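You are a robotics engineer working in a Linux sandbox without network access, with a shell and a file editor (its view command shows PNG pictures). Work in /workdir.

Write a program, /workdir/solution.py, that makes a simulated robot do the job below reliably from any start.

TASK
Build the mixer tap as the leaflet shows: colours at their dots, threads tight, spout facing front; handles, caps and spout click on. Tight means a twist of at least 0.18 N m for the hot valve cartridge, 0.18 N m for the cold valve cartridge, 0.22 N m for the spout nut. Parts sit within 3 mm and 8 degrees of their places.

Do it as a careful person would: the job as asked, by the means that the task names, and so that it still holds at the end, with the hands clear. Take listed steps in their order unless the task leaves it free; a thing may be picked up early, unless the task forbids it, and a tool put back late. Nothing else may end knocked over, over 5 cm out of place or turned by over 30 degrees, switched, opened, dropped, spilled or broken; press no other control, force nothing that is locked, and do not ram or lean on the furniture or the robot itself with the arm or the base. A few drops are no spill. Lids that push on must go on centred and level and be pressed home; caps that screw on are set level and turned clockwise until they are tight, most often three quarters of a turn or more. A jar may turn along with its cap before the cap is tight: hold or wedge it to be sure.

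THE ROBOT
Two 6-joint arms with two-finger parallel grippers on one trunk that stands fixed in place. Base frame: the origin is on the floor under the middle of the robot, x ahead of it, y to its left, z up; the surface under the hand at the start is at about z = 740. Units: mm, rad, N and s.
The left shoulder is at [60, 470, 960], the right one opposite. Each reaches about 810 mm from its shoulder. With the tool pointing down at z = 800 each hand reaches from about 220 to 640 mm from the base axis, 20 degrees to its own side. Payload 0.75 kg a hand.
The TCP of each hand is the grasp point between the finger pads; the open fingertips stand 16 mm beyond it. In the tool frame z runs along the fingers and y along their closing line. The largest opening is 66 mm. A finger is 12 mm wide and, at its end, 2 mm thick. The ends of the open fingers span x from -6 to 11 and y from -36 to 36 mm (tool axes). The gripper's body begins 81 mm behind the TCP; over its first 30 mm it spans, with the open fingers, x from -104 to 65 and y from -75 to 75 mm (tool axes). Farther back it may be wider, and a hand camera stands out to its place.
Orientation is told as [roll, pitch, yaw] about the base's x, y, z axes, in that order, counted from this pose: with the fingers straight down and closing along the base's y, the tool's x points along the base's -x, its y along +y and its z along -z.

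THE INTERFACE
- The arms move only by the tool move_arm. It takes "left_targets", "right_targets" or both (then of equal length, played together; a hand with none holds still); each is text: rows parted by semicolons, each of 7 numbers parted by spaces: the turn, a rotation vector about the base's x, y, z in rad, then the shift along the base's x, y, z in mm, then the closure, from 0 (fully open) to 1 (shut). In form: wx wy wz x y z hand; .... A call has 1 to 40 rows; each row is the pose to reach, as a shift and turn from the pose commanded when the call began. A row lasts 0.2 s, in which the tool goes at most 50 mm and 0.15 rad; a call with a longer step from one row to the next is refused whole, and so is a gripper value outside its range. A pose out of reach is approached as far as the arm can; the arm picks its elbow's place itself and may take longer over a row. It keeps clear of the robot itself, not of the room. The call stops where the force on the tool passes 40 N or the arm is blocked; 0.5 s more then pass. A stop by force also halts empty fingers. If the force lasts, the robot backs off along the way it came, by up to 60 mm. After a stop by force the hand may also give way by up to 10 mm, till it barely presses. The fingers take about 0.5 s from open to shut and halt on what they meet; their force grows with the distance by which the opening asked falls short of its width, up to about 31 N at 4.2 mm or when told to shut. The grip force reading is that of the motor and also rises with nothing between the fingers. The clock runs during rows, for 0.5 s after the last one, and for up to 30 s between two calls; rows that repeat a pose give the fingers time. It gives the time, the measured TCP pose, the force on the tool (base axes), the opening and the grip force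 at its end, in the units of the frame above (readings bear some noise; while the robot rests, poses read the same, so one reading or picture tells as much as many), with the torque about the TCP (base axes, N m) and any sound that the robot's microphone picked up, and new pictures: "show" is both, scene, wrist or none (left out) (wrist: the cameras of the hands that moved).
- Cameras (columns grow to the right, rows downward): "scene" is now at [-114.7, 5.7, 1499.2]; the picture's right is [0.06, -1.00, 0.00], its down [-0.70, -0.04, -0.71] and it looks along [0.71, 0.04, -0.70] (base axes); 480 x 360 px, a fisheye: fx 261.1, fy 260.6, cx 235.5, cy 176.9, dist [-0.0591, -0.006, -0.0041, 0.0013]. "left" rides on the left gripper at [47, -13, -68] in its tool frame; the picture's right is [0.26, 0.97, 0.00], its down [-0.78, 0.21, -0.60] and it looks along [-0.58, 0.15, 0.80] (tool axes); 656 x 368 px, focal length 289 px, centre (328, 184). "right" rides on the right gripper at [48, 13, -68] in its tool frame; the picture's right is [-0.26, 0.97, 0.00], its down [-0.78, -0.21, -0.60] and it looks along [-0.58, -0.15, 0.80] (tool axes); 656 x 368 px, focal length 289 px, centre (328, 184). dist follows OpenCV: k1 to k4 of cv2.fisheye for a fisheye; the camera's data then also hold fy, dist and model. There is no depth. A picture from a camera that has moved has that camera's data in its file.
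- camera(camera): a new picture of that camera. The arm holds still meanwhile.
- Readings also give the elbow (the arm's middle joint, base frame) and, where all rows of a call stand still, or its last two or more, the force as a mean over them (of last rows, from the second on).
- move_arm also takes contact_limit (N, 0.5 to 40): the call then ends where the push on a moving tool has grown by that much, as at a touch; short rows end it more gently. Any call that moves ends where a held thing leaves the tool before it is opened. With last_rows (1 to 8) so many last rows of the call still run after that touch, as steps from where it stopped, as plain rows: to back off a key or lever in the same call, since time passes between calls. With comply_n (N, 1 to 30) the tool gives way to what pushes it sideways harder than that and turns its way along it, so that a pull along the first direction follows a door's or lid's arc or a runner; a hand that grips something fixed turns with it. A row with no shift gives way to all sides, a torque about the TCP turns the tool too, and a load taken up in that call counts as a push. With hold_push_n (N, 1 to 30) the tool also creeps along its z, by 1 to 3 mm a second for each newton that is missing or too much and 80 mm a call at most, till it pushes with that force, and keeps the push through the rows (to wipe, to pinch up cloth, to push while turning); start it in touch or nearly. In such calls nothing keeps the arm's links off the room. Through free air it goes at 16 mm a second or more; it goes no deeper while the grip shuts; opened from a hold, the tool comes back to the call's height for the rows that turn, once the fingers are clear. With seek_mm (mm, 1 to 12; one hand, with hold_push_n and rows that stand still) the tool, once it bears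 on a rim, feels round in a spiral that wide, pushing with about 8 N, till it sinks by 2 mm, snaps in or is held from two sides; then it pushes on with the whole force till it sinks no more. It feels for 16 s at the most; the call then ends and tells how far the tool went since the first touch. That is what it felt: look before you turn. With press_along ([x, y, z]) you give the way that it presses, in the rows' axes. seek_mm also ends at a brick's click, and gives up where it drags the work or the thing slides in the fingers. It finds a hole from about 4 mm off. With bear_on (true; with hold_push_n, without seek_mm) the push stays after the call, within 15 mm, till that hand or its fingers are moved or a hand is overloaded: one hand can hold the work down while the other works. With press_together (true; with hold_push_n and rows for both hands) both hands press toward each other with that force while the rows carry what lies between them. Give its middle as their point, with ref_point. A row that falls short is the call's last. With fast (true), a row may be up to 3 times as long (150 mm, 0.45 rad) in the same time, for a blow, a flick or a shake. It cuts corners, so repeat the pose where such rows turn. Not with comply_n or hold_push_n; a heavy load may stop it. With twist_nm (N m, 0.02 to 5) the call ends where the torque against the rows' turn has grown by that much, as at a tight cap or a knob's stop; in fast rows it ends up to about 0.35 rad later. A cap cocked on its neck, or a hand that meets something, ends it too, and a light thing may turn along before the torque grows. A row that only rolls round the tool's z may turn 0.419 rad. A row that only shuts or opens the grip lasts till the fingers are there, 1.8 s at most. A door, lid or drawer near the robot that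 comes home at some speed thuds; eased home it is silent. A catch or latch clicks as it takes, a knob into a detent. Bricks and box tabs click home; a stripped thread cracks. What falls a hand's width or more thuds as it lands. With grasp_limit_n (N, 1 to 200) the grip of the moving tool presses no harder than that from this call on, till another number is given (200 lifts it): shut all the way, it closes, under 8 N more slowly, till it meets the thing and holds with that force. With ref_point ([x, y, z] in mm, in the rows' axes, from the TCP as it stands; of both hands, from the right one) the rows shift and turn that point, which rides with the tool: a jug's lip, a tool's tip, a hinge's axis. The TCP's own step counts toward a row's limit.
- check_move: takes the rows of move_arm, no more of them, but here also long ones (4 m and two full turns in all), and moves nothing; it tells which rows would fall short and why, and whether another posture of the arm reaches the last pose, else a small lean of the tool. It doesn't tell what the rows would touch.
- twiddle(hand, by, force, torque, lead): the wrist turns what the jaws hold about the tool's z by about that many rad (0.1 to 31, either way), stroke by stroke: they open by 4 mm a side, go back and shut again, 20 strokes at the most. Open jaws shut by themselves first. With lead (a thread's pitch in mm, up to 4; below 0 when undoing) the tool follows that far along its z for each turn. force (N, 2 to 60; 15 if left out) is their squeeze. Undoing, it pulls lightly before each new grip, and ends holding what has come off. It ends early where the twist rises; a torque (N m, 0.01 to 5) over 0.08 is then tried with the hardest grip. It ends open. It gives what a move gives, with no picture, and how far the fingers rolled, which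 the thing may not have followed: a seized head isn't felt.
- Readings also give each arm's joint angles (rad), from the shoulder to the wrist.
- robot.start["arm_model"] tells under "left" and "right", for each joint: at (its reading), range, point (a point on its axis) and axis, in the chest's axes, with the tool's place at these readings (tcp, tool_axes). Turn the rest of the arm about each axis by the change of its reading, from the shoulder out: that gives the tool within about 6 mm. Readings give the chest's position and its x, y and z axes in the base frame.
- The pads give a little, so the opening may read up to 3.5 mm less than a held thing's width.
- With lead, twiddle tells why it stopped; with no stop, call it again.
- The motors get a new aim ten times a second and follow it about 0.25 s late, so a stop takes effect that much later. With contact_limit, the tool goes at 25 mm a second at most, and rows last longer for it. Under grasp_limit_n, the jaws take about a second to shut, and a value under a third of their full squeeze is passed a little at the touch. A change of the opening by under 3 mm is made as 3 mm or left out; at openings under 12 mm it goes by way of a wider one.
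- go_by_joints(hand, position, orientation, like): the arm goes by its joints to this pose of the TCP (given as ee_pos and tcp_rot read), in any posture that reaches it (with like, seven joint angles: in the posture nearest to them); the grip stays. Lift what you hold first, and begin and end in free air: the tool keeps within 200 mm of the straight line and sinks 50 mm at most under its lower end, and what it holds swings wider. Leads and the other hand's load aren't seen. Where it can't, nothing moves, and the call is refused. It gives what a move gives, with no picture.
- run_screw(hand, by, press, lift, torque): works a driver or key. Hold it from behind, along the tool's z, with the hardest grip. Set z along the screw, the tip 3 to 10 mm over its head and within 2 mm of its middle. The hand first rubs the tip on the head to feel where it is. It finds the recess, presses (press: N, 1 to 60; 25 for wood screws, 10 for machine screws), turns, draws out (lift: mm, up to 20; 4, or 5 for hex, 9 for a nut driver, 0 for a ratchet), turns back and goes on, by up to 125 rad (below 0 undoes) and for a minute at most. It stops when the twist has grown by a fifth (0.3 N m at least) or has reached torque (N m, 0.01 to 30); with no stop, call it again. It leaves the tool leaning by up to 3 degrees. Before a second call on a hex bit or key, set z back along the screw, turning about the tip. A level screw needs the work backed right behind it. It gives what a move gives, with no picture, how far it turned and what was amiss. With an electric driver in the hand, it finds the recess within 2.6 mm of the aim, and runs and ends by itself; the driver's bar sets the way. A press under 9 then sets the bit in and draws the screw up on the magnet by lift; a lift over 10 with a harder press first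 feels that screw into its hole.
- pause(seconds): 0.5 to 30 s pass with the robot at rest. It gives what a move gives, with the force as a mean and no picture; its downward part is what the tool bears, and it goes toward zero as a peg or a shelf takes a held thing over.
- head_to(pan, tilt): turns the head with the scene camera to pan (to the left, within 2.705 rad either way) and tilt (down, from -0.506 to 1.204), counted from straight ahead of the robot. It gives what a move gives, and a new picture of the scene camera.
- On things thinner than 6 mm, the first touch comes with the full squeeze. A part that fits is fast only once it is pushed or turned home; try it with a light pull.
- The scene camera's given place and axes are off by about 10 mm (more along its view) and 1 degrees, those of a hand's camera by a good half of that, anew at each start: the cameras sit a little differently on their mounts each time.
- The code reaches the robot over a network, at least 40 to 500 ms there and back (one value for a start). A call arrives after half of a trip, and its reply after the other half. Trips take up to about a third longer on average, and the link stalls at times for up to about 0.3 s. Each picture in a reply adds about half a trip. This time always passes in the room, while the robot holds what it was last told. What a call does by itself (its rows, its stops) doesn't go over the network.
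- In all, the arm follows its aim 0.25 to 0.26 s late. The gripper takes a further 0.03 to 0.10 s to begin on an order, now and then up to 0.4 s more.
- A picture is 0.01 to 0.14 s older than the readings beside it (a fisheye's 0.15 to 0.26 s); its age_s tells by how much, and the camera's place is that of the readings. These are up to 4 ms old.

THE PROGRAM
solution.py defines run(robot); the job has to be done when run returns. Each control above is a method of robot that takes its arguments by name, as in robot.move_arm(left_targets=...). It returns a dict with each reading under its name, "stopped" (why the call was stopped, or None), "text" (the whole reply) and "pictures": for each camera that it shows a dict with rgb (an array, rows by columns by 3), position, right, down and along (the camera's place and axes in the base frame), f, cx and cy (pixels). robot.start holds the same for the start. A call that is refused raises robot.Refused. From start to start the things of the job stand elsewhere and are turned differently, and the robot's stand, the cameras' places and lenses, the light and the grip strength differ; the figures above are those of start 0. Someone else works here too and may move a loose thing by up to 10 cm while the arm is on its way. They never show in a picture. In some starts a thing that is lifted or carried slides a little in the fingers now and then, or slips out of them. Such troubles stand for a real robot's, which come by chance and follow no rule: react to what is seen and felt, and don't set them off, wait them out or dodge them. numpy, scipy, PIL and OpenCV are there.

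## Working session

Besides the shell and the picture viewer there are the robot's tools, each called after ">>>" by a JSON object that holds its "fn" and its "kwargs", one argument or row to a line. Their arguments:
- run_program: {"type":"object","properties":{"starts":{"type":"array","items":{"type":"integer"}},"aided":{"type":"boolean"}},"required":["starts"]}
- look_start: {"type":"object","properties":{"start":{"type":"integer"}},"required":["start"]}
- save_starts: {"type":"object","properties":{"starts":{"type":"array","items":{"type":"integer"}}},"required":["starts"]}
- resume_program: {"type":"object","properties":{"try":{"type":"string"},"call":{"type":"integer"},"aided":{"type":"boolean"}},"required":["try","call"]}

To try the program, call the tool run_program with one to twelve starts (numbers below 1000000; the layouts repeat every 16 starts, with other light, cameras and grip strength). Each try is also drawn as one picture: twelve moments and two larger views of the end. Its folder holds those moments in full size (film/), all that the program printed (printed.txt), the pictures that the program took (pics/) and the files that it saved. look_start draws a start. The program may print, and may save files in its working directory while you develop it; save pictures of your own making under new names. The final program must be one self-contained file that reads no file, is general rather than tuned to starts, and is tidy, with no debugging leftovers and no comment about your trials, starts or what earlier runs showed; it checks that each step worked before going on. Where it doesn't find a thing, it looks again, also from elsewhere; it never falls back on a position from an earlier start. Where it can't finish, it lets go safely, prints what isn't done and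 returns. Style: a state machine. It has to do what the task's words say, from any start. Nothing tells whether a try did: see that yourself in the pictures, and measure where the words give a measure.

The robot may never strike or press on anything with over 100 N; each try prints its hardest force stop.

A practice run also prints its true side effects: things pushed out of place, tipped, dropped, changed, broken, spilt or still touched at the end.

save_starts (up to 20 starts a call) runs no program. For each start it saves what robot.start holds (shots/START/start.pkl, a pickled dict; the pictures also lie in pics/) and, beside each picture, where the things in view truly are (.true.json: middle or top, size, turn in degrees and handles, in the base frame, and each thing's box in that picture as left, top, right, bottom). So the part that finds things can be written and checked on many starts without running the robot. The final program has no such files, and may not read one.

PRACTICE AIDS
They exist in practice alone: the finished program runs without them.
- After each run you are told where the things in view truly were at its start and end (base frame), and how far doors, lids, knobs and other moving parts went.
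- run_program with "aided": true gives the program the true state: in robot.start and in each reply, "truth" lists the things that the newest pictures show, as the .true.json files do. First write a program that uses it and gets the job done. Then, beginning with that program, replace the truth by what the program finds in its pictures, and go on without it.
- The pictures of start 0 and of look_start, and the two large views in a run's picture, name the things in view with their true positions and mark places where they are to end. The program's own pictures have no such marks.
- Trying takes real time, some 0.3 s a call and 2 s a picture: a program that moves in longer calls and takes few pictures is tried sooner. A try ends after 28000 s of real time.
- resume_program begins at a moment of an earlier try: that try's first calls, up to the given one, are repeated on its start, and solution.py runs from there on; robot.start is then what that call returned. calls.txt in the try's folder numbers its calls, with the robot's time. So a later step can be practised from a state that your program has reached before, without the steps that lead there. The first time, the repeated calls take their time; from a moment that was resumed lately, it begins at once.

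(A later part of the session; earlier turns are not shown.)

```bash
cd /workdir; cat src/30_models.py src/40_arm.py
```

```text
# ---------------------------------------------------------------- the things and the gripper

# A box with upright rounded edges, for keeping clear of: a cylinder if its half sizes are nil.
Solid = namedtuple('Solid', 'radius low high half_x half_y x y', defaults=(0, 0, 0, 0))

# A part is held at this height on its axis, that far above the fingers' lowest corner, and keeps a share of its width.
Grip = namedtuple('Grip', 'height depth width force squash', defaults=(200, 1.0))

ROUND = 36

PORT, PLATE_TOP, DECK_TOP, FLANGE_TOP, BOSS_TOP = 76.0, 18.4, 41.2, 46.7, 57.5
DOT_X = -41.9
SPOUT_IN_STAND = pose([1.0, 0, 11.0], ry(-2 * DEG))


def circle(radius, z, x=0.0, y=0.0, count=40):
    angles = np.arange(count) * 2 * np.pi / count
    return np.c_[x + radius * np.cos(angles), y + radius * np.sin(angles), np.full(count, z)]


def lathe(look, *profile, x=0.0, y=0.0, weight=1.0, count=40):
    return Shape(np.vstack([circle(radius, z, x, y, count) for radius, z in profile]), look, weight)


def prism(look, corners, *heights, weight=1.0):
    corners = np.array(corners, float)
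    parts = np.arange(10)[:, None, None] / 10
    rim = (corners * (1 - parts) + np.roll(corners, -1, 0) * parts).reshape(-1, 2)
    return Shape(np.vstack([np.c_[rim, np.full(len(rim), z)] for z in heights]), look, weight)


def rectangle(x0, x1, y0, y1):
    return [(x0, y0), (x1, y0), (x1, y1), (x0, y1)]


def moved(shapes, frame):
    return [shape._replace(points=apply(frame, shape.points)) for shape in shapes]


def shell(solid):
    """A solid as a shape that only hides."""
    rim = circle(solid.radius + 1e-3, 0, count=16)[:, :2] @ rz(np.pi / 16)[:2, :2]
    rim += np.sign(rim) * [solid.half_x, solid.half_y] + [solid.x, solid.y]
    return Shape(np.vstack([np.c_[rim, np.full(16, z)] for z in (solid.low, solid.high)]), 'dark', 0)


class Kind:
    """A kind of thing. Its symmetry counts the turns about its axis that leave it as it was."""

    def __init__(self, hue, shapes, solids, symmetry=1, grip=None):
        self.hue, self.shapes, self.solids, self.symmetry, self.grip = hue, shapes, solids, symmetry, grip
        self.shells = [shell(solid) for solid in solids]
        self.corners = np.vstack([shape.points for shape in self.shells])
        self.middle = UP * (grip.height if grip else 20)
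        self.opening = grip.width + 14 if grip else None
        self.extent = norm(self.corners - self.middle, axis=1).max()


def body():
    angles = np.arange(-4, 5) * np.pi / 8
    end = np.c_[28.16 * np.sin(angles), 76.36 + 28.16 * np.cos(angles)]
    deck = np.vstack([end, -end])
    shapes = [prism('dark', rectangle(-54.5, 49.2, -134.2, 134.2), 0, PLATE_TOP),
              *(lathe('light', (4.4, 20.7), x=x, y=y) for x in (DOT_X, 37.0) for y in (-121.8, 121.8)),
              *(lathe('dot', (8.2, 19.4), x=DOT_X, y=y) for y in (PORT, -PORT)),
              prism('dark', deck, PLATE_TOP, DECK_TOP, weight=0), prism('deck', deck, DECK_TOP)]
    solids = [Solid(0, 0, PLATE_TOP + 2, 52, 134.2, -2.6), Solid(28.2, 0, DECK_TOP, 0, PORT)]
    for y, radius, top, collar in (PORT, 14.45, FLANGE_TOP, 11), (-PORT, 14.45, FLANGE_TOP, 11), (0, 16.76, BOSS_TOP, 11.7):
        shapes += [lathe('brass', (radius, DECK_TOP), (radius, top - .7), (radius - .7, top), y=y),
                   lathe('brass', (collar, top), (collar, top + 2.1), (collar - .6, top + 2.7), y=y)]
        solids.append(Solid(radius, 0, top, y=y))
    return Kind(None, shapes, solids)


def holder(length, foot, height, *holes):
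    shapes = [prism('wood', rectangle(-20.3, 20.3, -foot, foot), 0, 1.8),
              prism('wood', rectangle(-20.3, 20.3, -length, length), 1.8, height),
              *(lathe('hole', (9.64, height), y=y) for y in holes)]
    return Kind(None, shapes, [Solid(0, 0, 4, 20.3, foot), Solid(0, 0, height, 20.3, length)])


def cartridge(colour):
    shapes = [lathe('brass', (6.8, 0), (8.68, 1.8), (8.68, 15.75)), lathe(colour, (13.17, 15.75), (13.17, 29.3)),
              lathe(colour, (8.83, 29.3), (8.83, 35.7), (6.5, 37.8)), lathe('brass', (3.86, 37.8), (3.86, 60.5), (3.1, 61.3))]
    solids = [Solid(13.25, 15.7, 29.3), Solid(8.8, 0, 37.8), Solid(3.9, 37.8, 61.3)]
    return Kind(colour, shapes, solids, ROUND, Grip(23, 4, 26.5))


def handle(colour):
    spoke = [lathe('chrome', (4.1, 13), (4.1, 22.2), weight=.3, count=16),
             lathe('chrome', (5.6, 22.2), (5.6, 26.2), (3.6, 28), weight=.3, count=16)]
    shapes = [lathe(colour, (12.35, 0), (12.55, 22.4), (10.8, 24.6)), lathe('not ' + colour, (4.95, 27.5), (4.15, 29))]
    for quarter in range(4):
        shapes += moved(spoke, pose(17 * UP, rz(quarter * np.pi / 2) @ ry(np.pi / 2)))
    solids = [Solid(12.5, 0, 24.6), Solid(5, 24.6, 29), Solid(5, 12, 22, 23, 0), Solid(5, 12, 22, 0, 23)]
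    return Kind(colour, shapes, solids, 4, Grip(19.5, 4.5, 25))


def cap(colour):
    shapes = [lathe(colour, (9.38, 0), (9.38, 8.4), (8.04, 10.5)), lathe('white', (6.29, 10.8))]
    return Kind(colour, shapes, [Solid(9.4, 0, 10.8)], ROUND, Grip(5, 3, 18.8))


def spout():
    bend, neck, angles = 40.8, 112.6, np.linspace(0, np.pi, 11)
    rings = [circle(10.1, 33.5, count=20), *(circle(10.1, 0, bend, count=20) @ ry(a) + [-bend, 0, neck] for a in angles),
             circle(10.1, 108, -2 * bend, count=20)]
    shapes = [lathe('light', (13, 31), (13, 32.5), (12, 33.5)),
              *(Shape(np.vstack(pair), 'chrome', .5) for pair in zip(rings, rings[1:]))]
    solids = [Solid(10, 0, neck), Solid(13.5, 29, 34)]
    solids += [Solid(10, z - 8, z + 9, x=x) for x, _, z in (ring.mean(0) for ring in rings[2:-1])]
    return Kind(None, shapes, solids, 1, Grip(95, 7, 20.2))


KINDS = {
    'body': body(), 'block': holder(63.5, 76, 26.5, -35, 35), 'stand': holder(27.7, 42.6, 41.5), 'spout': spout(),
    'uncharted': Kind(None, [], [Solid(0, 0, 185, 300, 600)]),
    'leaflet': Kind(None, [], [Solid(0, 0, 290, 10, 220, 10)]),
    'seal': Kind('dark', [lathe('dark', (14.3, 0), (14.8, .5), (14.8, 5.96), (14.3, 6.46))],
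                 [Solid(14.8, 0, 6.5)], ROUND, Grip(3.8, 2.5, 29.6, 10, .535)),
    'gland ring': Kind('pale', [lathe('white', (16.75, 5.75)), lathe('grey', (12.44, 5.75))],
                       [Solid(16.75, 0, 5.75)], ROUND, Grip(3.6, 2.3, 33.5, 10)),
    'nut': Kind('pale', [lathe('steel', (20.55, 20.35)), lathe('hole', (9.64, 18.8))],
                [Solid(22, 0, 20.4)], ROUND, Grip(13, 5, 44, 24)),
    'shroud': Kind('pale', [lathe('steel', (17.45, 36.6), (4.75, 38.4)), lathe('hole', (4.75, 38.4))],
                   [Solid(22, 0, 12), Solid(19, 12, 38.4)], ROUND, Grip(26, 6, 37.5, 25)),
    **{f'{colour} {make.__name__}': make(colour) for colour in ('red', 'blue') for make in (cartridge, handle, cap)},
}


def finger_points(lengths):
    """The corners of a finger's three-cornered sections, that far back from its tip."""
    tip = np.array([[-1.5, 0, 16], [8.4, 0, 16], [8.4, 1.6, 16]])
    taper = np.array([[-.349, .0925, -1], [.2025, .0925, -1], [.2025, .435, -1]])
    return tip + np.multiply.outer(lengths, taper)


def finger_shapes(width, length=40):
    points = np.vstack([*finger_points([0, length]), [-1.5, 1.6, 16]]) + [0, width / 2, 0]
    return [Shape(points * [1, side, 1], 'dark') for side in (1, -1)]


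def finger_roots(width):
    return [prism('dark', rectangle(-18, 22, side * (width / 2 - 1), side * (width / 2 + 25)), -24, -20)
            for side in (1, -1)]


def crate(*spans):
    """Points on the faces of a box."""
    grid = np.stack(np.meshgrid(*(np.linspace(a, b, 2 + abs(b - a) // 17) for a, b in spans)), -1).reshape(-1, 3)
    return grid[((grid == grid.min(0)) | (grid == grid.max(0))).any(1)]


SECTIONS = finger_points(np.r_[0:24:4, 24:98:9])
FINGER = np.vstack([*SECTIONS, *(SECTIONS + np.roll(SECTIONS, 1, 1)) / 2])
HOUSING = np.vstack([crate((-32, 32), (-75, 75), (-111, -81)), crate((36, 66), (-32, 32), (-105, -55)),
                     crate((-104, -36), (-22, 22), (-150, -95)),
                     *(circle(42, z, count=12) for z in range(-130, -231, -20))])


def fingers(opening):
    finger = FINGER + [0, opening / 2, 0]
    return np.vstack([finger, finger * [1, -1, 1]])


def pad_point(axes, depth):
    """The middle of the finger pad where it is that far above its lowest corner, in the tool's frame."""
    rim = finger_points([0, 20])[[0, 0, 1, 1, 0], [0, 1, 1, 0, 0]] * [1, 0, 1]
    height = rim @ axes[2]
    height -= height[:2].min() + depth
    cuts = np.flatnonzero(np.diff(height > 0))
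    return np.mean([rim[k] + (rim[k + 1] - rim[k]) * height[k] / (height[k] - height[k + 1]) for k in cuts], 0)


class Thing:
    """Something on the table, and where it is believed to be."""

    def __init__(self, name, place):
        self.name, self.kind, self.place = name, KINDS[name], place
        self.fitted = False

    @property
    def middle(self):
        return apply(self.place, self.kind.middle)

    def shapes(self, camera, doubt=False):
        """Its shapes where it is, those farthest from the camera first."""
        shapes = [shape._replace(doubt=doubt) for shape in moved(self.kind.shapes, self.place)]
        if self.kind.grip and len(shapes) > 2:
            shapes.sort(key=lambda shape: -norm(apply(camera, shape.points.mean(0))))
        return shapes

    def shells(self):
        return moved(self.kind.shells, self.place)

    def distance(self, points):
        """How far each point lies outside the thing."""
        radius, low, high, half_x, half_y, x, y = np.array(self.kind.solids, float).T[:, :, None]
        local = ((points - self.place[:3, 3]) @ self.place[:3, :3]).T
        along, across = np.abs(local[0] - x) - half_x, np.abs(local[1] - y) - half_y
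        aside = np.hypot(along.clip(0), across.clip(0)) + np.maximum(along, across).clip(max=0) - radius
        above = np.maximum(low - local[2], local[2] - high)
        return (np.hypot(aside.clip(0), above.clip(0)) + np.maximum(aside, above).clip(max=0)).min(0)
# ---------------------------------------------------------------- one arm

OPENING = 66.0
STIFFNESS = np.array([45.0, 265.0, 227.0, 10.0, 37.0, 10.0]) * 1000

# The arm's errors: joint zeros, the shoulder's place, the tool's mount, and a rest that depends on the posture.
ERROR_SPREAD = np.r_[np.array([2.5, .7, .7, 3, 3, 4]) * DEG, 20, 20, 3,
                     [.3 * DEG] * 3, [.5] * 3, [.15 * DEG] * 3, [.5] * 3]
POSTURAL = slice(15, 21)


def friction(q):
    """How far each joint's command lies off the joint at rest, and how much farther it must lie to move it."""
    stretch = UPPER_ARM * np.sin(q[1] + ELBOW_OFFSET) + FOREARM * np.sin(q[1] + q[2])
    return (np.array([0, 1 - .055 * stretch, -6.5, 0, -1, 0]) / 1000,
            np.array([2.5, 8 + .02 * stretch, 7, 2, 3, 2]) / 1000)


class Setback(Exception):
    """A step did not go as planned."""


class Arm:
    """An arm that learns its own errors from what its camera sees and steers round its friction."""

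    def __init__(self, robot, side):
        self.robot, self.side, self.sign = robot, side, 1 if side == 'left' else -1
        self.errors, self.doubt = np.zeros(len(ERROR_SPREAD)), np.diag(ERROR_SPREAD ** 2)
        self.opening = OPENING
        self.read(robot.start)
        self.command = self.last_sighting = self.q
        self.adrift, self.calibrated = True, False
        picture = robot.start['pictures'][side]
        self.eye = camera_of(picture) @ forward(self.q, self.sign)
        self.gain = np.ones(3)

    def read(self, reply):
        """Takes in a reply. The joint readings are coarse, so the tool's position refines them."""
        q, position = np.delete(reply[self.side + '_joint angles'], 2), np.array(reply[self.side + '_ee_pos'])
        lever = slopes(lambda angles: forward(angles, self.sign), q, position)[3:]
        miss = position - forward(q, self.sign)[:3, 3]
        self.q = q + lever.T @ np.linalg.solve(lever @ lever.T + 200 ** 2 * np.eye(3), miss)
        self.width = reply[self.side + '_width']
        self.force = np.array(reply[self.side + '_wrist_force'])
        self.torque = np.array(reply[self.side + '_torque'])
        self.reply = reply

    def tool_at(self, q, errors=None):
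        errors = self.errors if errors is None else errors
        tool = forward(q + errors[:6], self.sign) @ pose(errors[12:15], turn_by(errors[9:12]))
        return pose(tool[:3, 3] + errors[6:9] + errors[18:21], turn_by(errors[15:18]) @ tool[:3, :3])

    def joints_for(self, tool):
        errors = self.errors
        tool = pose(tool[:3, 3] - errors[6:9] - errors[18:21], turn_by(-errors[15:18]) @ tool[:3, :3])
        q = inverse(tool @ inv(pose(errors[12:15], turn_by(errors[9:12]))), self.sign) - errors[:6]
        return wrap(q)

    @property
    def tool(self):
        return self.tool_at(self.q)

    @property
    def camera(self):
        """Takes the base frame to the camera's axes."""
        return self.eye @ inv(self.tool)

    def radial(self, point):
        return bearing(point[:2] - shoulder(self.sign)[:2])

    # ------------------------------------------------------------ moving

    def send(self, commands, pace=1.0, **options):
        """Commands the joints through these angles, in rows as long as the pace allows."""
        path = [self.command]
        for target in commands:
            start, count = path[-1], 1
            while True:
                steps = list(np.linspace(start, target, count + 1))
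                tools = [forward(q, self.sign) for q in steps]
                stride = max(max(norm(a[:3, 3] - b[:3, 3]) / 48, norm(turn_of(a @ inv(b))) / .145)
                             for a, b in zip(tools, tools[1:])) / pace
                if stride <= 1:
                    break
                count = max(count + 1, int(count * stride))
            path += steps[1:]
        path = path[1:] + path[-1:]
        for first in range(0, len(path), 40):
            piece, origin = path[first:first + 40], forward(self.command, self.sign)
            rows = [np.r_[twist_of(forward(q, self.sign) @ inv(origin), origin[:3, 3]), 1 - self.opening / OPENING]
                    for q in piece]
            text = ';'.join(' '.join(f'{value:.5f}' for value in row) for row in rows)
            self.read(self.robot.move_arm(**{self.side + '_targets': text}, **options))
            self.command = piece[-1]
            if self.reply['stopped'] or 'out of reach' in self.reply['text']:
                self.command, self.adrift = self.q, True
                raise Setback(f"the {self.side} arm was stopped: {self.reply['stopped'] or 'out of reach'}")

    def lead(self, path, torque):
        """The commands that draw the joints along a path, each ahead of its joint by the friction's play."""
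        commands, q = [], self.q
        for target in path:
            sag, play = friction(target)
            moving = np.abs(target - q) > .0008
            way = np.where(moving, np.sign(target - q), np.tanh(torque / 500))
            commands.append(target + sag + play * way + torque / STIFFNESS)
            q = np.where(moving, target, q)
        return commands

    def follow(self, path, pace=1.0):
        """Goes along a path of joint angles through free air."""
        self.send(self.lead(path, np.zeros(6)), pace)
        if np.abs(self.q - path[-1]).max() > .08:
            self.adrift = True
            raise Setback(f'the {self.side} arm fell short')

    def anchor(self, q):
        """Goes to these joint angles by an absolute order, from which all later ones count."""
        tool = forward(q, self.sign)
        angles = Rotation.from_matrix(tool[:3, :3] @ FINGERS_DOWN).as_euler('xyz')
        self.read(self.robot.go_by_joints(hand=self.side, position=list(tool[:3, 3]), orientation=list(angles),
                                          like=list(np.insert(q, 2, 0))))
        self.command, self.adrift = q, False

    def line(self, tool, start=None):
        """Joint angles along the straight way to a pose."""
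        start = self.tool if start is None else start
        twist = twist_of(tool @ inv(start), start[:3, 3])
        count = int(max(norm(twist[:3]) / .1, norm(twist[3:]) / 15)) + 1
        tools = [displacement(twist * k / count, start[:3, 3]) @ start for k in range(1, count + 1)]
        return [self.joints_for(tool).clip(JOINT_LOW, JOINT_HIGH) for tool in tools]

    def glide(self, tool, pace=.4):
        self.follow(self.line(tool), pace)

    def fine(self, q, twist, pivot):
        """The change of the shoulder's and the wrist's joints that best gives a twist, above all its shift."""
        weights, used, change = np.r_[10, 10, 10, 1, 1, 1.0], [1, 3, 4, 5], np.zeros(6)
        lever = slopes(self.tool_at, q, pivot) * weights[:, None]
        change[used] = np.linalg.lstsq(lever[:, used], twist * weights, rcond=None)[0]
        return np.clip(change, -.08, .08)

    def steer(self, tool, point):
        """A small exact move: the shoulder lowers a point of the tool, and the wrist keeps it over its place."""
        miss = twist_of(tool @ inv(self.tool), apply(self.tool, point))
        miss[5] = min(miss[5], 0)
        change = self.fine(self.q, miss, apply(tool, point))
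        command = self.lead([self.q + change], np.zeros(6))[0]
        if change[1] > .0008:
            command[1] = max(command[1] - .002, self.command[1] + change[1])
        else:
            command[1] = min(self.command[1], self.q[1] + friction(self.q)[0][1] + .012)
        self.send([command], .1)

    def miss(self, tool, point):
        return apply(self.tool, point) - apply(tool, point)

    def settle(self, tool, point, slack):
        """Steers a point of the tool down onto its place."""
        for _ in range(6):
            *aside, above = self.miss(tool, point)
            if above < 1 and norm(aside) < slack - min(above, 0) / 3:
                return
            self.steer(tool, point)
        *aside, above = self.miss(tool, point)
        if norm(aside) > 2.5 or above > 3:
            raise Setback(f'the {self.side} hand did not get to its place')

    def come(self, tool, point, slack=.7):
        """Lowers a point of the tool onto its place. The waist and the elbow, which stick most, arrive first."""
        q = self.joints_for(tool)
        self.glide(self.tool_at(q + self.fine(q, np.r_[0, 0, 0, 12 * UP], apply(tool, point))))
        self.steer(raised(tool, 4), point)
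        self.settle(tool, point, slack)

    def sink(self, tool, point):
        """Lowers a point of the tool till it is at its place or bears on something, and tells how far above it is."""
        above, stalls = self.miss(tool, point)[2], 0
        while above > .5 and stalls < 2:
            self.steer(raised(tool, max(above - 4, -1)), point)
            above, before = self.miss(tool, point)[2], above
            stalls = stalls + 1 if before - above < .6 else 0
        return above

    def press(self, point, most):
        """Presses a point of the tool down ever harder till something snaps, and eases off. Tells whether it did."""
        start, base, (sag, play) = self.tool, self.q, friction(self.q)
        down = self.fine(base, np.r_[0, 0, 0, -UP], apply(start, point))
        lever, brace, snapped = -slopes(self.tool_at, base, apply(start, point))[5], np.zeros(6), False
        for force in range(6, most + 1, 3):
            target = base - down * self.miss(start, point)[2]
            brace += (target - self.q) * [.5, 0, 0, .5, .5, 0]
            torque = force * lever
            self.send([target + brace + sag + play * np.tanh(torque / 500) + torque / STIFFNESS], .1)
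            snapped = any(sound in self.reply['text'] for sound in ('snap', 'click'))
            if snapped:
                break
        self.send([base - down * self.miss(start, point)[2] + sag], .1)
        return snapped

    def bear(self, tools, point, force, pace=.1):
        """Goes through some poses while a point of the tool presses down with a force."""
        path = [self.joints_for(tool) for tool in tools]
        self.send(self.lead(path, -force * slopes(self.tool_at, path[-1], apply(tools[-1], point))[5]), pace)

    def set_fingers(self, opening, **options):
        self.opening = opening
        self.send([self.command], **options)

    def holds(self, grip):
        return self.opening == 0 and -6 < self.width - grip.width * grip.squash < 3 + 10 * (1 - grip.squash)

    def close(self, grip):
        self.set_fingers(0, grasp_limit_n=grip.force)
        if not self.holds(grip):
            raise Setback(f'the {self.side} fingers did not close well on the part')

    @property
    def twist(self):
        """The torque in N m that the hand exerts about the upright, from how far its last joint lags."""
        return abs((self.command - self.q)[5] * STIFFNESS[5] / 1000 / self.tool[2, 2])

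    # ------------------------------------------------------------ seeing

    def look(self):
        picture = self.robot.camera(camera=self.side)['pictures'][self.side]
        view = View(picture['rgb'] * self.gain, picture['f'], [picture['cx'] - .5, picture['cy'] - .5])
        view.hidden = view.cover(finger_shapes(self.width, 75), self.eye, 4)
        return view

    def find_own_fingers(self, view):
        """Learns how the camera sits from where it sees the fingers."""
        twist = np.zeros(6)
        for reaches in (40, 30, 25, 20, 15, 10), (6, 4, 3, 2, 2):
            view.hidden = view.cover(finger_roots(self.width), self.eye @ displacement(twist, np.zeros(3)), 2)
            match = fit(view, finger_shapes(self.width), self.eye, np.zeros(3), spread(.4, 6), reaches, twist)
            twist = match.twist
        if match.share > .8:
            self.eye = self.eye @ displacement(twist, np.zeros(3))
        return match.share > .8

    def sight(self, view, shapes, pivot, looseness=np.zeros((6, 6)), reach=12, **search):
        """Finds shapes near their expected place and learns from it. Gives their own displacement, or None."""
        kept = np.exp(-norm(self.q - self.last_sighting) ** 2 / .5)
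        fading = np.ones(len(self.errors))
        fading[POSTURAL] = kept
        self.errors, self.last_sighting = self.errors * fading, self.q
        self.doubt = self.doubt * np.outer(fading, fading) + np.diag(ERROR_SPREAD ** 2 * (1.02 - fading ** 2) * (fading < 1))
        lever = -slopes(lambda errors: self.tool_at(self.q, errors), self.errors, pivot)
        expected = lever @ self.doubt @ lever.T + looseness + spread(.03, .05)
        match = locate(view, shapes, self.camera, pivot, expected, reach, **search)
        if match.share < .5 or match.count < 15:
            return None
        gain = self.doubt @ lever.T @ inv(expected)
        seen = self.camera @ displacement(match.twist, pivot)
        self.errors = self.errors + gain @ match.twist
        self.doubt = self.doubt - gain @ (expected - inv(match.information)) @ gain.T
        return inv(self.camera) @ seen

    def viewpoint(self, target, heading, lean, distance, row=100):
        """The tool pose from which the camera has the target in that row of its picture."""
        axes, ray = attitude(heading, lean), np.array([0, (row - 184) / 289, 1])
        return pose(target - axes @ apply(inv(self.eye), ray / norm(ray) * distance), axes)
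```

```bash
cd /workdir; cat src/50_bench.py src/60_planner.py
```

```text
# ---------------------------------------------------------------- what is on the table

INVENTORY = {name: 2 if name in ('seal', 'shroud') else 1 for name, kind in KINDS.items() if kind.hue}
LEAFLET_LEAN = 22 * DEG


def upright(place):
    return place[2, 2] > .9


def lying(spot, direction, kind):
    """The pose of a part on its side, with its top pointing in that direction."""
    axes = rz(direction) @ ry(np.pi / 2)
    return pose(spot + kind.solids[0].radius * UP - axes @ kind.middle, axes)


def resting_poses(name, spot):
    """The ways in which a thing may rest at a spot of the table."""
    if 'cartridge' in name:
        return [lying(spot, direction, KINDS[name]) for direction in np.arange(0, 360, 24) * DEG]
    yaws = {ROUND: [0], 4: [0, 22, 45, 67], 1: []}[KINDS[name].symmetry]
    return [pose(spot, rz(yaw * DEG)) for yaw in yaws]


def leeway(thing, shift):
    """How far a thing on the table may be from where it is believed to be."""
    if not upright(thing.place):
        tip = np.r_[np.cross(UP, thing.place[:3, 2]) * 4 * DEG, 0, 0, 0]
        return spread([.01, .01, 10], [shift, shift, .5]) + np.outer(tip, tip)
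    if thing.name == 'spout':
        return spread([1, 1, 5], [shift, shift, .7])
    return spread([.01, .01, {ROUND: .01, 4: 12, 1: 3}[thing.kind.symmetry]], [shift, shift, .2])


def spins(thing):
    """Turns about its own axis from which to search for a thing that looks different when turned."""
    angles = {4: (-30, -15, 15, 30)}.get(thing.kind.symmetry, ())
    return [np.r_[thing.place[:3, 2] * angle * DEG, 0, 0, 0] for angle in angles]


class Bench:
    """The table and what is known to be on it."""

    def __init__(self, view, camera):
        """Finds the table and what is fixed on it in the head camera's plan view."""
        masks = hues(view.rgb)
        green = blobs(morph(masks['green'], cv2.MORPH_OPEN, 7), 5000)
        if not green:
            raise Setback('the table was not seen')
        self.edge = cv2.convexHull(np.float32(view.on_level(pixels_of(green[0]), camera, TABLE)[:, :2]))[:, 0]
        self.things = []
        covered = morph(self.table(view, camera) & ~masks['green'], cv2.MORPH_CLOSE, 3)
        for blob in blobs(morph(covered, cv2.MORPH_OPEN, 23), 1700):
            if masks['pale'][blob].mean() > .4:
                self.add_leaflet(view.on_level(pixels_of(blob), camera, TABLE))
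            elif masks['dark'][blob].mean() > .3:
                self.add_fixture(view, camera, blob, {'body': 275})
        for blob in blobs(morph(masks['wood'] & self.bare(view, camera), cv2.MORPH_OPEN, 7), 150):
            self.add_fixture(view, camera, blob, {'block': 150, 'stand': 75})
        for name in 'body', 'stand', 'leaflet':
            if len(self.named(name)) != 1:
                raise Setback(f'the {name} was not seen')
        self.body = self.named('body')[0]
        self.things.append(Thing('spout', self.named('stand')[0].place @ SPOUT_IN_STAND))
        dots = apply(camera @ self.body.place, [[DOT_X, y, PLATE_TOP] for y in (PORT, -PORT)])
        redness = sample(view.smooth, view.project(dots)) @ [1, 0, -1]
        self.hot = PORT * np.sign(redness[0] - redness[1])

    def add_leaflet(self, points):
        y = np.unique(points[:, 1])
        x = np.array([points[points[:, 1] == column, 0].min() for column in y])
        foot = x < np.percentile(x, 30) + 25
        for slack in 20, 10, 10:
            slope, offset = np.polyfit(y[foot], x[foot], 1)
            foot = np.abs(x - slope * y - offset) < slack
        middle = (y[foot].min() + y[foot].max()) / 2
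        axes = rz(-np.arctan(slope)) @ ry(LEAFLET_LEAN)
        self.things.append(Thing('leaflet', pose([slope * middle + offset, middle, TABLE], axes)))

    def add_fixture(self, view, camera, blob, lengths):
        """Adds the one of some oblong things, with these lengths, that a patch shows."""
        points = view.on_level(pixels_of(blob), camera, TABLE + 14)[:, :2]
        name = min(lengths, key=lambda name: abs(lengths[name] - np.ptp(points[:, 1])))
        thing = Thing(name, pose([*(points.min(0) + points.max(0)) / 2, TABLE]))
        match = locate(view, thing.shapes(camera), camera, thing.middle, spread([.001, .001, 2], [12, 12, .001]), 6)
        if match.share > .3 and abs(lengths[name] - np.ptp(points[:, 1])) < 50:
            thing.place = displacement(match.twist * [0, 0, 1, 1, 1, 0], thing.middle) @ thing.place
            self.things.append(thing)

    def inside(self, point):
        """How far a point lies within the table's edge."""
        return cv2.pointPolygonTest(self.edge, (float(point[0]), float(point[1])), True)

    def named(self, name):
        return [thing for thing in self.things if thing.name == name]

    def loose(self):
        return [thing for thing in self.things if thing.kind.grip and not thing.fitted]

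    def missing(self):
        return [name for name, count in INVENTORY.items() if len(self.named(name)) < count]

    def free_spots(self, but=None):
        """Spots of the table that are well clear of everything, those that both arms reach best first."""
        grid = np.dstack([*np.mgrid[240:640:20, -400:401:20], np.full((20, 41), TABLE)]).reshape(-1, 3)
        room = np.min([thing.distance(grid + 5 * UP) for thing in self.things if thing is not but], 0)
        room = np.minimum(room, [self.inside(spot) + 10 for spot in grid])
        reach = np.max([norm(grid - shoulder(sign), axis=1) for sign in (1, -1)], 0)
        spots = []
        for spot in grid[np.argsort(reach + 5 * (75 - room).clip(0) + 1000 * (room < 45))]:
            if len(spots) < 4 and all(norm(spot - other) > 70 for other in spots):
                spots.append(spot)
        return spots

    def cover(self, view, camera, but=None, margin=3):
        """The pixels that known things take up."""
        shells = [shape for thing in self.things if thing is not but for shape in thing.shells()]
        return view.cover(shells, camera, margin)

    def table(self, view, camera):
        return morph(view.cover([prism('dark', self.edge, TABLE)], camera), cv2.MORPH_ERODE, 9)

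    def bare(self, view, camera, margin=3):
        """The pixels in which nothing known hides the table."""
        return self.table(view, camera) & ~view.hidden & ~self.cover(view, camera, margin=margin)

    def clues(self, view, camera):
        """The spots where the plan view shows something unknown. Forgets the parts that have left their places."""
        usual = cv2.medianBlur(np.uint8(view.smooth.clip(0, 255)), 31) + 1.0
        ratio = view.smooth / usual
        odd = (ratio.max(2) > 1.13) | (ratio.min(2) < .75)
        for thing in self.loose():
            area = view.cover(thing.shells(), camera, 1)
            if thing.kind.hue and odd[area].mean() < .12:
                self.things.remove(thing)
        patches = blobs(morph(odd & self.bare(view, camera), cv2.MORPH_CLOSE, 5), 14)
        spots = [view.on_level(pixels_of(patch).mean(0), camera, TABLE + 8) for patch in patches if patch.sum() < 900]
        return [spot for spot in spots if self.inside(spot) > 20 and spot[0] < 800 and abs(spot[1]) < 620]

    def discover(self, view, camera):
        """Adds the missing parts that a hand camera's picture shows on the table."""
        free = self.bare(view, camera, 5)
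        if free.sum() < 3000:
            return
        masks = hues(view.rgb * table_gain(view.rgb[free]))
        for hue in 'red', 'blue', 'pale', 'dark':
            for blob in blobs(morph(masks[hue] & free, cv2.MORPH_CLOSE, 5), 40)[:8]:
                names = [name for name in self.missing() if KINDS[name].hue == hue]
                thing = self.identify(view, camera, blob & free, names) if free[blob].mean() > .5 else None
                if thing:
                    self.things.append(thing)
                    free &= ~view.cover(thing.shells(), camera, 5)

    def identify(self, view, camera, blob, names):
        """The part whose outline best fits a patch of colour, if any does."""
        pixels, best, found = pixels_of(blob), .55, None
        for name in names:
            height = 13 if 'cartridge' in name else .7 * max(solid.high for solid in KINDS[name].solids)
            spot = view.on_level((pixels.min(0) + pixels.max(0)) / 2, camera, TABLE + height) - height * UP
            if norm(apply(camera, spot)) > 360:
                continue
            for place in resting_poses(name, spot):
                thing = Thing(name, place)
                match = locate(view, thing.shapes(camera), camera, thing.middle, leeway(thing, 6),
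                               0 if 'cartridge' in name else 14)
                thing.place = displacement(match.twist, thing.middle) @ place
                area = view.cover(thing.shells(), camera, 2)
                whole = not (area & view.hidden).any() and not area[[0, -1]].any() and not area[:, [0, -1]].any()
                apart = all(other.distance(thing.middle[None]) > 8 for other in self.things)
                score = match.share * area[blob].mean() ** .5 * whole * apart
                if score > best:
                    best, found = score, thing
        return found
# ---------------------------------------------------------------- choosing arms, grips and ways

NOTCH = 10 * DEG
RELAY_COST = 3.0
NO_LOAD = np.zeros((0, 3))

Choice = namedtuple('Choice', 'cost tool', defaults=(np.inf, None))
Move = namedtuple('Move', 'cost arm thing pick put target', defaults=(np.inf,) + (None,) * 5)
Stroke = namedtuple('Stroke', 'cost arm lean turns', defaults=(np.inf, None, 0, ()))


def cheapest(options, nothing):
    return min([nothing, *options], key=lambda option: option.cost)


def grasp(kind, place, turn, lean):
    """The tool pose that holds a part, turned about the part's axis and leaning against it."""
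    axes = place[:3, :3] @ attitude(turn, lean)
    return pose(apply(place, kind.middle) - axes @ pad_point(axes, kind.grip.depth if upright(place) else 6), axes)


def backed(tool):
    """The pose from which the camera sees what the fingers are about to take or have just let go."""
    return raised(tool @ pose(-38 * UP), 12)


def peering(arm, tool):
    """A pose like another from which the camera looks well down: the hand dips, and the wrist rises in its place."""
    dip = ry(max(0, np.arccos(-(tool @ inv(arm.eye))[2, 2]) - 60 * DEG))
    dipped = tool @ pose(HAND * (dip @ UP - UP), dip)
    return raised(dipped, tool[2, 3] - dipped[2, 3])


def yaw_between(kind, place, target):
    """The turn about its axis that takes a part from the target to a place, and the share that is no symmetry."""
    axes = target[:3, :3].T @ place[:3, :3]
    turn = np.arctan2(axes[1, 0] - axes[0, 1], axes[0, 0] + axes[1, 1])
    return turn, 0.0 if kind.symmetry == ROUND else wrap(turn, 2 * np.pi / kind.symmetry)


def seated(held, target, like):
    """The tool pose that has the held part at the target, turned as nearly as may be like another pose."""
    turn, excess = yaw_between(held.kind, like @ held.place, target)
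    return target @ pose(rotation=rz(turn - excess)) @ inv(held.place)


class Planner:
    """Weighs the poses of an arm by its reach and by how clear it stays of a set of things."""

    def __init__(self, things, notch=NOTCH):
        self.things, self.notch = things, notch

    def gaps(self, points, limit):
        """The gaps between some points and each thing that comes within a limit of them."""
        gaps = [limit]
        for thing in self.things:
            near = points[((points - thing.middle) ** 2).sum(1) < (thing.kind.extent + limit) ** 2]
            if len(near):
                gaps.append(thing.distance(near).min())
        return np.minimum(gaps, limit)

    def clearance(self, arm, q, opening, load=NO_LOAD):
        """The least gap that the gripper, the forearm and what is held leave."""
        points = apply(arm.tool_at(q), np.vstack([HOUSING, forearm(q, arm.sign), fingers(opening), load]))
        return min(self.gaps(points, 25).min(), points[:len(HOUSING), 2].min() - TABLE)

    @staticmethod
    def strain(arm, tool):
        """The cost of a pose for the arm itself: a stretched elbow and a straight wrist steer badly."""
        if norm(tool[:3, 3] - HAND * tool[:3, 2] - shoulder(arm.sign)) > 650:
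            return np.inf
        q = arm.joints_for(tool)
        bend = q[2] - ELBOW_OFFSET
        if bend < .3 or (q < JOINT_LOW + .06).any() or (q > JOINT_HIGH - .06).any():
            return np.inf
        return 8 * max(0, .9 - bend) ** 2 + 6 * max(0, .8 - q[4]) ** 2 + .1 * q[3] ** 2 + .03 * q[5] ** 2

    def effort(self, arm, tool):
        """The cost of working in a pose: a leaning hand gives way, most of all when it leans aside."""
        leaning = tool[:3, 2] @ rz(arm.radial(tool[:3, 3]))
        return self.strain(arm, tool) + 1.5 * leaning[0] ** 2 + 4 * leaning[1] ** 2

    def crowding(self, arm, tool, part):
        """The cost of how near to other things the open hand comes on its way to a part."""
        opening = part.kind.opening
        bulk = apply(tool, np.vstack([HOUSING, forearm(arm.joints_for(tool), arm.sign)]))
        tips = apply(tool, fingers(opening))
        wide, narrow = np.r_[self.gaps(bulk, 20), min(bulk[:, 2].min() - TABLE, 20)], self.gaps(tips, 9)
        if min(wide.min() - 4, narrow.min() - 1.5, part.distance(bulk).min() - 3, part.distance(tips).min() - 2) < 0:
            return np.inf
        away = Planner(self.things + [part])
        for height in 0, 45, 90:
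            if away.clearance(arm, arm.joints_for(raised(backed(tool), height)), opening) < 4:
                return np.inf
        return 8 * ((1 - wide / 20) ** 2).sum() + 8 * ((1 - narrow / 9) ** 2).sum() + self.strain(arm, backed(tool)) / 4

    @staticmethod
    def best(tools, floors, surcharge):
        """The cheapest of some poses, whose costs are their floors and a surcharge that is slow to reckon."""
        choice = Choice()
        for index in np.argsort(floors):
            if floors[index] >= choice.cost:
                break
            choice = cheapest([Choice(floors[index] + surcharge(tools[index]), tools[index])], choice)
        return choice

    def vantage(self, arm, target, distance, swing=0.0):
        """A pose from which the camera sees the target from about above, swung that far from straight ahead."""
        tools, floors = [], []
        for turn in range(-40, 41, 20):
            for lean in range(-10, 51, 10):
                tools.append(arm.viewpoint(target, arm.radial(target) + swing + turn * DEG, lean * DEG, distance))
                floors.append(self.strain(arm, tools[-1]) + 2 * (turn / 40) ** 2 + (lean / 20) ** 2)
        return self.best(tools, floors, lambda tool: 0 if self.clearance(arm, arm.joints_for(tool), OPENING) > 20 else np.inf)

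    def holds(self, arm, name, place, shunned=()):
        """The best tool pose for each way of holding a part at a place."""
        part, found = Thing(name, place), {}
        period = self.notch if part.kind.symmetry == ROUND else 2 * np.pi / part.kind.symmetry
        steepest = (80 if upright(place) else 120) * DEG
        for lean in np.arange(-steepest, steepest + DEG, self.notch):
            if not upright(place):
                groups = [[bearing(-place[2, :3] * np.sign(lean))]] if abs(lean) > 45 * DEG else []
            else:
                firsts = [period / 2] if part.kind.symmetry == 4 else np.arange(0, period - 1e-6, NOTCH)
                groups = [first + np.arange(0, 2 * np.pi - 1e-6, period) for first in firsts]
            for turns in groups:
                tools = [grasp(part.kind, place, turn, lean) for turn in turns]
                floors = [self.effort(arm, tool) + 1.5 * sum(norm(turn_of(tool @ inv(other))) < .3 for other in shunned)
                          for tool in tools]
                choice = self.best(tools, floors, lambda tool: self.crowding(arm, tool, part))
                if choice.tool is not None:
                    found[arm, round(lean / DEG), round(turns[0] / NOTCH + .01) % max(1, round(period / NOTCH))] = choice
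        return found

    def move(self, arms, thing, target, spots, shunned):
        """The cheapest move of a part to the target, or else to a spot from which it gets there more easily."""
        def holds(place):
            return {way: choice for arm in arms for way, choice in self.holds(arm, thing.name, place, shunned).items()}

        def join(picks, puts, place):
            return cheapest([Move(picks[way].cost + puts[way].cost, way[0], thing, picks[way].tool, puts[way].tool, place)
                             for way in picks if way in puts], Move())

        here, there = holds(thing.place), holds(target)
        best = join(here, there, target)
        for spot in spots:
            if best.cost < RELAY_COST + cheapest(here.values(), Choice()).cost + cheapest(there.values(), Choice()).cost:
                break
            for place in resting_poses(thing.name, spot):
                between = holds(place)
                first = join(here, between, place)
                best = cheapest([first._replace(cost=first.cost + join(between, there, target).cost + RELAY_COST)], best)
        return best

    def stroke(self, arms, part):
        """The arm, the lean and the clockwise run of turns with which to screw a part in."""
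        turns, strokes = -NOTCH * np.arange(36), []
        for arm in arms:
            for lean in np.arange(-60 * DEG, 61 * DEG, self.notch):
                tools = [grasp(part.kind, part.place, turn, lean) for turn in turns]
                costs = [self.effort(arm, tool) for tool in tools]
                costs = np.tile([cost + self.crowding(arm, tool, part) if cost < 6 else np.inf
                                 for cost, tool in zip(costs, tools)], 2)
                for first in range(36):
                    for count in range(2, 19, 2):
                        run = costs[first:first + count + 1]
                        strokes.append(Stroke(run.mean() + run.max() / 2 + 20 / count, arm, lean,
                                              turns[first] - NOTCH * np.arange(count + 1)))
        return cheapest(strokes, Stroke())

    def way(self, arm, goal, load=NO_LOAD):
        """Joint angles along a way to a pose: up, across at the least height that keeps clear, and down."""
        start, ways = arm.tool, []
        low = max(start[2, 3], goal[2, 3])
        for height in low + np.array([0, 25, 50, 80, 120, 170, 230]):
            up = arm.line(raised(start, height - start[2, 3]))
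            down = arm.line(raised(goal, height - goal[2, 3]), goal)[::-1] + [arm.joints_for(goal)]
            across = list(np.linspace(up[-1], down[0], 3 + int(np.abs(down[0] - up[-1]).max() / .04)))
            gap = min(self.clearance(arm, q, max(arm.opening, arm.width), load) for q in across)
            sag = min(arm.tool_at(q)[2, 3] for q in across) - min(height, TABLE + 45)
            ways.append((min(gap, 20 + sag), up + down))
            if ways[-1][0] >= 18:
                break
        gap, path = max(ways, key=lambda way: way[0])
        if gap < 4:
            raise Setback(f'the {arm.side} arm has no clear way')
        return path
```

```bash
cd /workdir/dev; ls; cat b.sh f.sh lo.sh core.py sh.py ed.py; cat extra.py; ls ../dev/*.py | head -0
```

```text
b.sh
ba1.pkl
ba2.pkl
ba3.pkl
base0.py
base1.py
build.sh
calls.py
cmd.py
core.py
debug.py
dv.py
e1.py
e2.py
e3.py
e4.py
e5.py
e6.py
ed.py
extra.py
f.sh
init4.pkl
kin.py
lg.py
lo.sh
main.py
mod0.py
mont.py
sh.py
sp.pkl
src_ctx1
src_ctx2
t1.py
t10.py
t11.py
t12.py
t13.py
t14.py
t15.py
t16.py
t17.py
t2.py
t20.py
t21.py
t22.py
t23.py
t3.py
t30.py
t31.py
t32.py
t33.py
t34.py
t35.py
t4.py
t40.py
t41.py
t42.py
t43.py
t44.py
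t45.py
t46.py
t47.py
t48.py
t49.py
t5.py
t50.py
t6.py
t7.py
t8.py
t9.py
tr.py
vis.py
xlib.py
#!/bin/bash
# usage: b.sh [run n] ; extra python in dev/extra.py
cd /workdir; if [ -n "$1" ]; then echo "RESUME = ('$1', $2)" > /tmp/res.py; else echo "RESUME = None" > /tmp/res.py; fi
touch dev/extra.py; dev/build.sh dev/debug.py /tmp/res.py dev/main.py dev/extra.py
#!/bin/bash
# f.sh run from to : compact log
W=${W:-150} /workdir/dev/lo.sh $1 $2 $3 | grep -av "^$\|t=[0-9]* \(FETCH\|CARRY\|INSERT\)\|close w"
#!/bin/bash
# lo.sh run from to
awk -v a=$2 -v b=${3:-99999} '{ if (match($0,/\[[0-9]+\]/) && RSTART<4) n=substr($0,RSTART+1,RLENGTH-2)+0; if (n>=a && n<=b) print }' /workdir/runs/$1/out.txt | grep -av "^Not done" | sed 's/  */ /g' | cut -c1-${W:-210}
import glob,pickle,sys,os,json
exec(''.join(open(f).read() for f in sorted(glob.glob('/workdir/src/[0-9]*.py'))))
exec(open('/workdir/dev/debug.py').read()); locate=_locate; print=say
from scipy.spatial import cKDTree
def sheet(ims,cols=3,s=1.,out='/workdir/pics/m.png'):
    ims=[cv2.resize(np.ascontiguousarray(i),None,fx=s,fy=s,interpolation=cv2.INTER_AREA if s<1 else cv2.INTER_CUBIC) for i in ims]
    h=max(i.shape[0] for i in ims);w=max(i.shape[1] for i in ims);W=np.zeros((h*((len(ims)+cols-1)//cols),w*cols,3),np.uint8)
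    for k,i in enumerate(ims): W[k//cols*h:k//cols*h+i.shape[0],k%cols*w:k%cols*w+i.shape[1]]=i if i.ndim==3 else i[...,None]
    cv2.imwrite(out,W[...,::-1])
def crop(view,shapes,cam,centre,half,scale=3,label=''):
    im=overlay(view,shapes,cam,'',scale); p=view.project(apply(cam,centre)); x,y=((np.array([view.width,view.height])-p)*scale).astype(int); H=half*scale
    im=np.pad(im,((H,H),(H,H),(0,0))); x=np.clip(x,0,im.shape[1]-2*H); y=np.clip(y,0,im.shape[0]-2*H); im=np.ascontiguousarray(im[y:y+2*H,x:x+2*H]); cv2.putText(im,label,(3,14),0,.5,(255,255,0),1); return im
def bundle(par,free,views,cams,scene,reaches,cam_sd=(.15,.7),sd={},pivot=None):
    """views: list of View; cams: list of frames; scene(par,i)->shapes"""
    par=dict(par);p0=dict(par);n=len(free);tw=np.zeros((len(views),6));piv=np.array(pivot,float)
    for reach in reaches:
        N=n+6*len(views);Hs=np.zeros((N,N));g=np.zeros(N);stats=[]
        for i,v in enumerate(views):
            cam=cams[i]@displacement(tw[i],piv);S=scene(par,i);e=outline(v,S,cam,v.hidden)
            if e is None: continue
            off,sh=find_edges(v,e,reach);P=np.vstack([s.points for s in S]);idx=cKDTree(P).query(e.points)[1]
            seen=apply(cam,e.points);pull=(np.c_[e.normals,-(e.normals*seen[:,:2]).sum(1)/seen[:,2]]*v.focal/seen[:,2:])@cam[:3,:3]
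            J=np.zeros((len(off),N))
            for k,f in enumerate(free): J[:,k]=((np.vstack([s.points for s in scene({**par,f:par[f]+.01},i)])-P)[idx]*pull).sum(1)/.01
            J[:,n+6*i:n+6*i+6]=np.c_[np.cross(e.points-piv,pull),pull]
            w=e.weights*np.clip((sh-2)/5,0,1)/(1+(off/(.4*reach))**2)**2/.64;Hs+=J.T*w@J;g+=J.T@(w*off);stats.append(np.average((abs(off)<1.2)&(sh>3),weights=e.weights))
        pr=np.r_[[1/sd.get(f,3)**2 for f in free],np.tile(np.r_[[1/(cam_sd[0]*DEG)**2]*3,[1/cam_sd[1]**2]*3],len(views))]
        x=np.r_[[(par[f]-p0[f])*(f in sd) for f in free],tw.ravel()];st=np.linalg.solve(Hs+np.diag(pr),g-pr*x)
        for k,f in enumerate(free): par[f]+=st[k]
        tw+=st[n:].reshape(-1,6)
    C=np.sqrt(np.diag(inv(Hs+np.diag(pr))));print(' '.join(f'{f}={par[f]:.2f}({C[k]:.2f})' for k,f in enumerate(free)));print('share',np.array(stats));
    return par,[c@displacement(t,piv) for c,t in zip(cams,tw)]
def mkview(rgb,eye=None,width=66):
    v=View(rgb,FOCAL[0],[327.5,183.5])
    if eye is not None: v.hidden=v.cover(finger_shapes(width,60),eye,4)
    return v
FOCAL=[289.]
def states(run): return sorted(int(f[-8:-4]) for f in glob.glob(f'/workdir/runs/{run}/state*.pkl'))
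_L={}
def log(run):
    if run not in _L: _L[run]={e['n']:e for e in pickle.load(open(f'/workdir/runs/{run}/log.pkl','rb'))}
    return _L[run]
def view_at(run,n,arm):
    L=log(run); m=max(k for k in L if k<n and 'left_width' in L[k]['d']); arm.read(L[m]['d'])
    class R:
        def camera(s,camera):
            p=dict(L[n]['d']['pictures'][camera]); p['rgb']=cv2.imdecode(p['rgb'],1); return dict(pictures={camera:p})
    arm.robot=R(); return arm.look()
def hl(T):
    z = T[:3, 2]; h = bearing(np.cross(T[:3, 1], UP)); return f'h{h / DEG:.0f} l{np.arcsin(z @ [np.cos(h), np.sin(h), 0]) / DEG:.0f}'
import sys,glob,cv2,numpy as np,argparse
a=argparse.ArgumentParser();a.add_argument('run');a.add_argument('ns',nargs='*');a.add_argument('-c',type=int,default=3);a.add_argument('-s',type=float,default=.5);a.add_argument('--crop');a.add_argument('--raw',action='store_true');a.add_argument('-g',type=float,default=1);a.add_argument('--last',type=int)
a=a.parse_args();d=glob.glob('/workdir/runs/'+(f'{int(a.run):03d}_*' if a.run.isdigit() else a.run))[0]
def want(n): return not a.ns or any((int(s.split('-')[0])<=n<=int(s.split('-')[-1])) if '_' not in s else False for s in a.ns)
ims=[]
if a.raw:
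    import pickle
    for e in pickle.load(open(d+'/log.pkl','rb')):
        if want(e['n']):
            for c,p in (e['d'].get('pictures') or {}).items():
                if p['rgb'].ndim<3: p['rgb']=cv2.imdecode(p['rgb'],1)
                im=p['rgb'][...,::-1] if c=='scene' else p['rgb'][::-1,::-1,::-1]
                ims.append((f"{e['n']}",cv2.resize(np.ascontiguousarray(im),None,fx=2,fy=2,interpolation=cv2.INTER_CUBIC)))
else:
    for f in sorted(glob.glob(d+'/o*.jpg')):
        k=f.split('/')[-1][1:-4]
        if want(int(k.split('_')[0])) or k.lstrip('0') in a.ns: ims.append((k if a.crop else '',cv2.imread(f)))
if a.last: ims=ims[-a.last:]
x0,y0,x1,y1=map(int,a.crop.split(',')) if a.crop else (0,0,9999,9999)
out=[]
for k,i in ims:
    i=cv2.resize((255*(i[y0:y1,x0:x1]/255)**a.g).astype(np.uint8),None,fx=a.s,fy=a.s,interpolation=cv2.INTER_AREA if a.s<1 else cv2.INTER_CUBIC);cv2.putText(i,k,(3,14),0,.5,(0,255,255),1);out.append(i)
h=max(i.shape[0] for i in out);w=max(i.shape[1] for i in out);W=np.zeros((h*((len(out)+a.c-1)//a.c),w*a.c,3),np.uint8)
for k,i in enumerate(out): W[k//a.c*h:k//a.c*h+i.shape[0],k%a.c*w:k%a.c*w+i.shape[1]]=i
cv2.imwrite('/workdir/pics/m.png',W);print(len(out),W.shape)
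def sub(f,a,b):
    f=f if '/' in f else __import__('glob').glob(f'/workdir/src/{f}*')[0]
    s=open(f).read(); assert s.count(a)==1,(f,s.count(a),a); open(f,'w').write(s.replace(a,b))
def put(f,start,end,new):
    """replace from the text `start` up to (not including) `end`"""
    f=f if '/' in f else __import__('glob').glob(f'/workdir/src/{f}*')[0]
    s=open(f).read(); assert s.count(start)==1,(f,s.count(start),start); i=s.index(start); j=s.index(end,i+1) if end else len(s)
    open(f,'w').write(s[:i]+new+s[j:])
```

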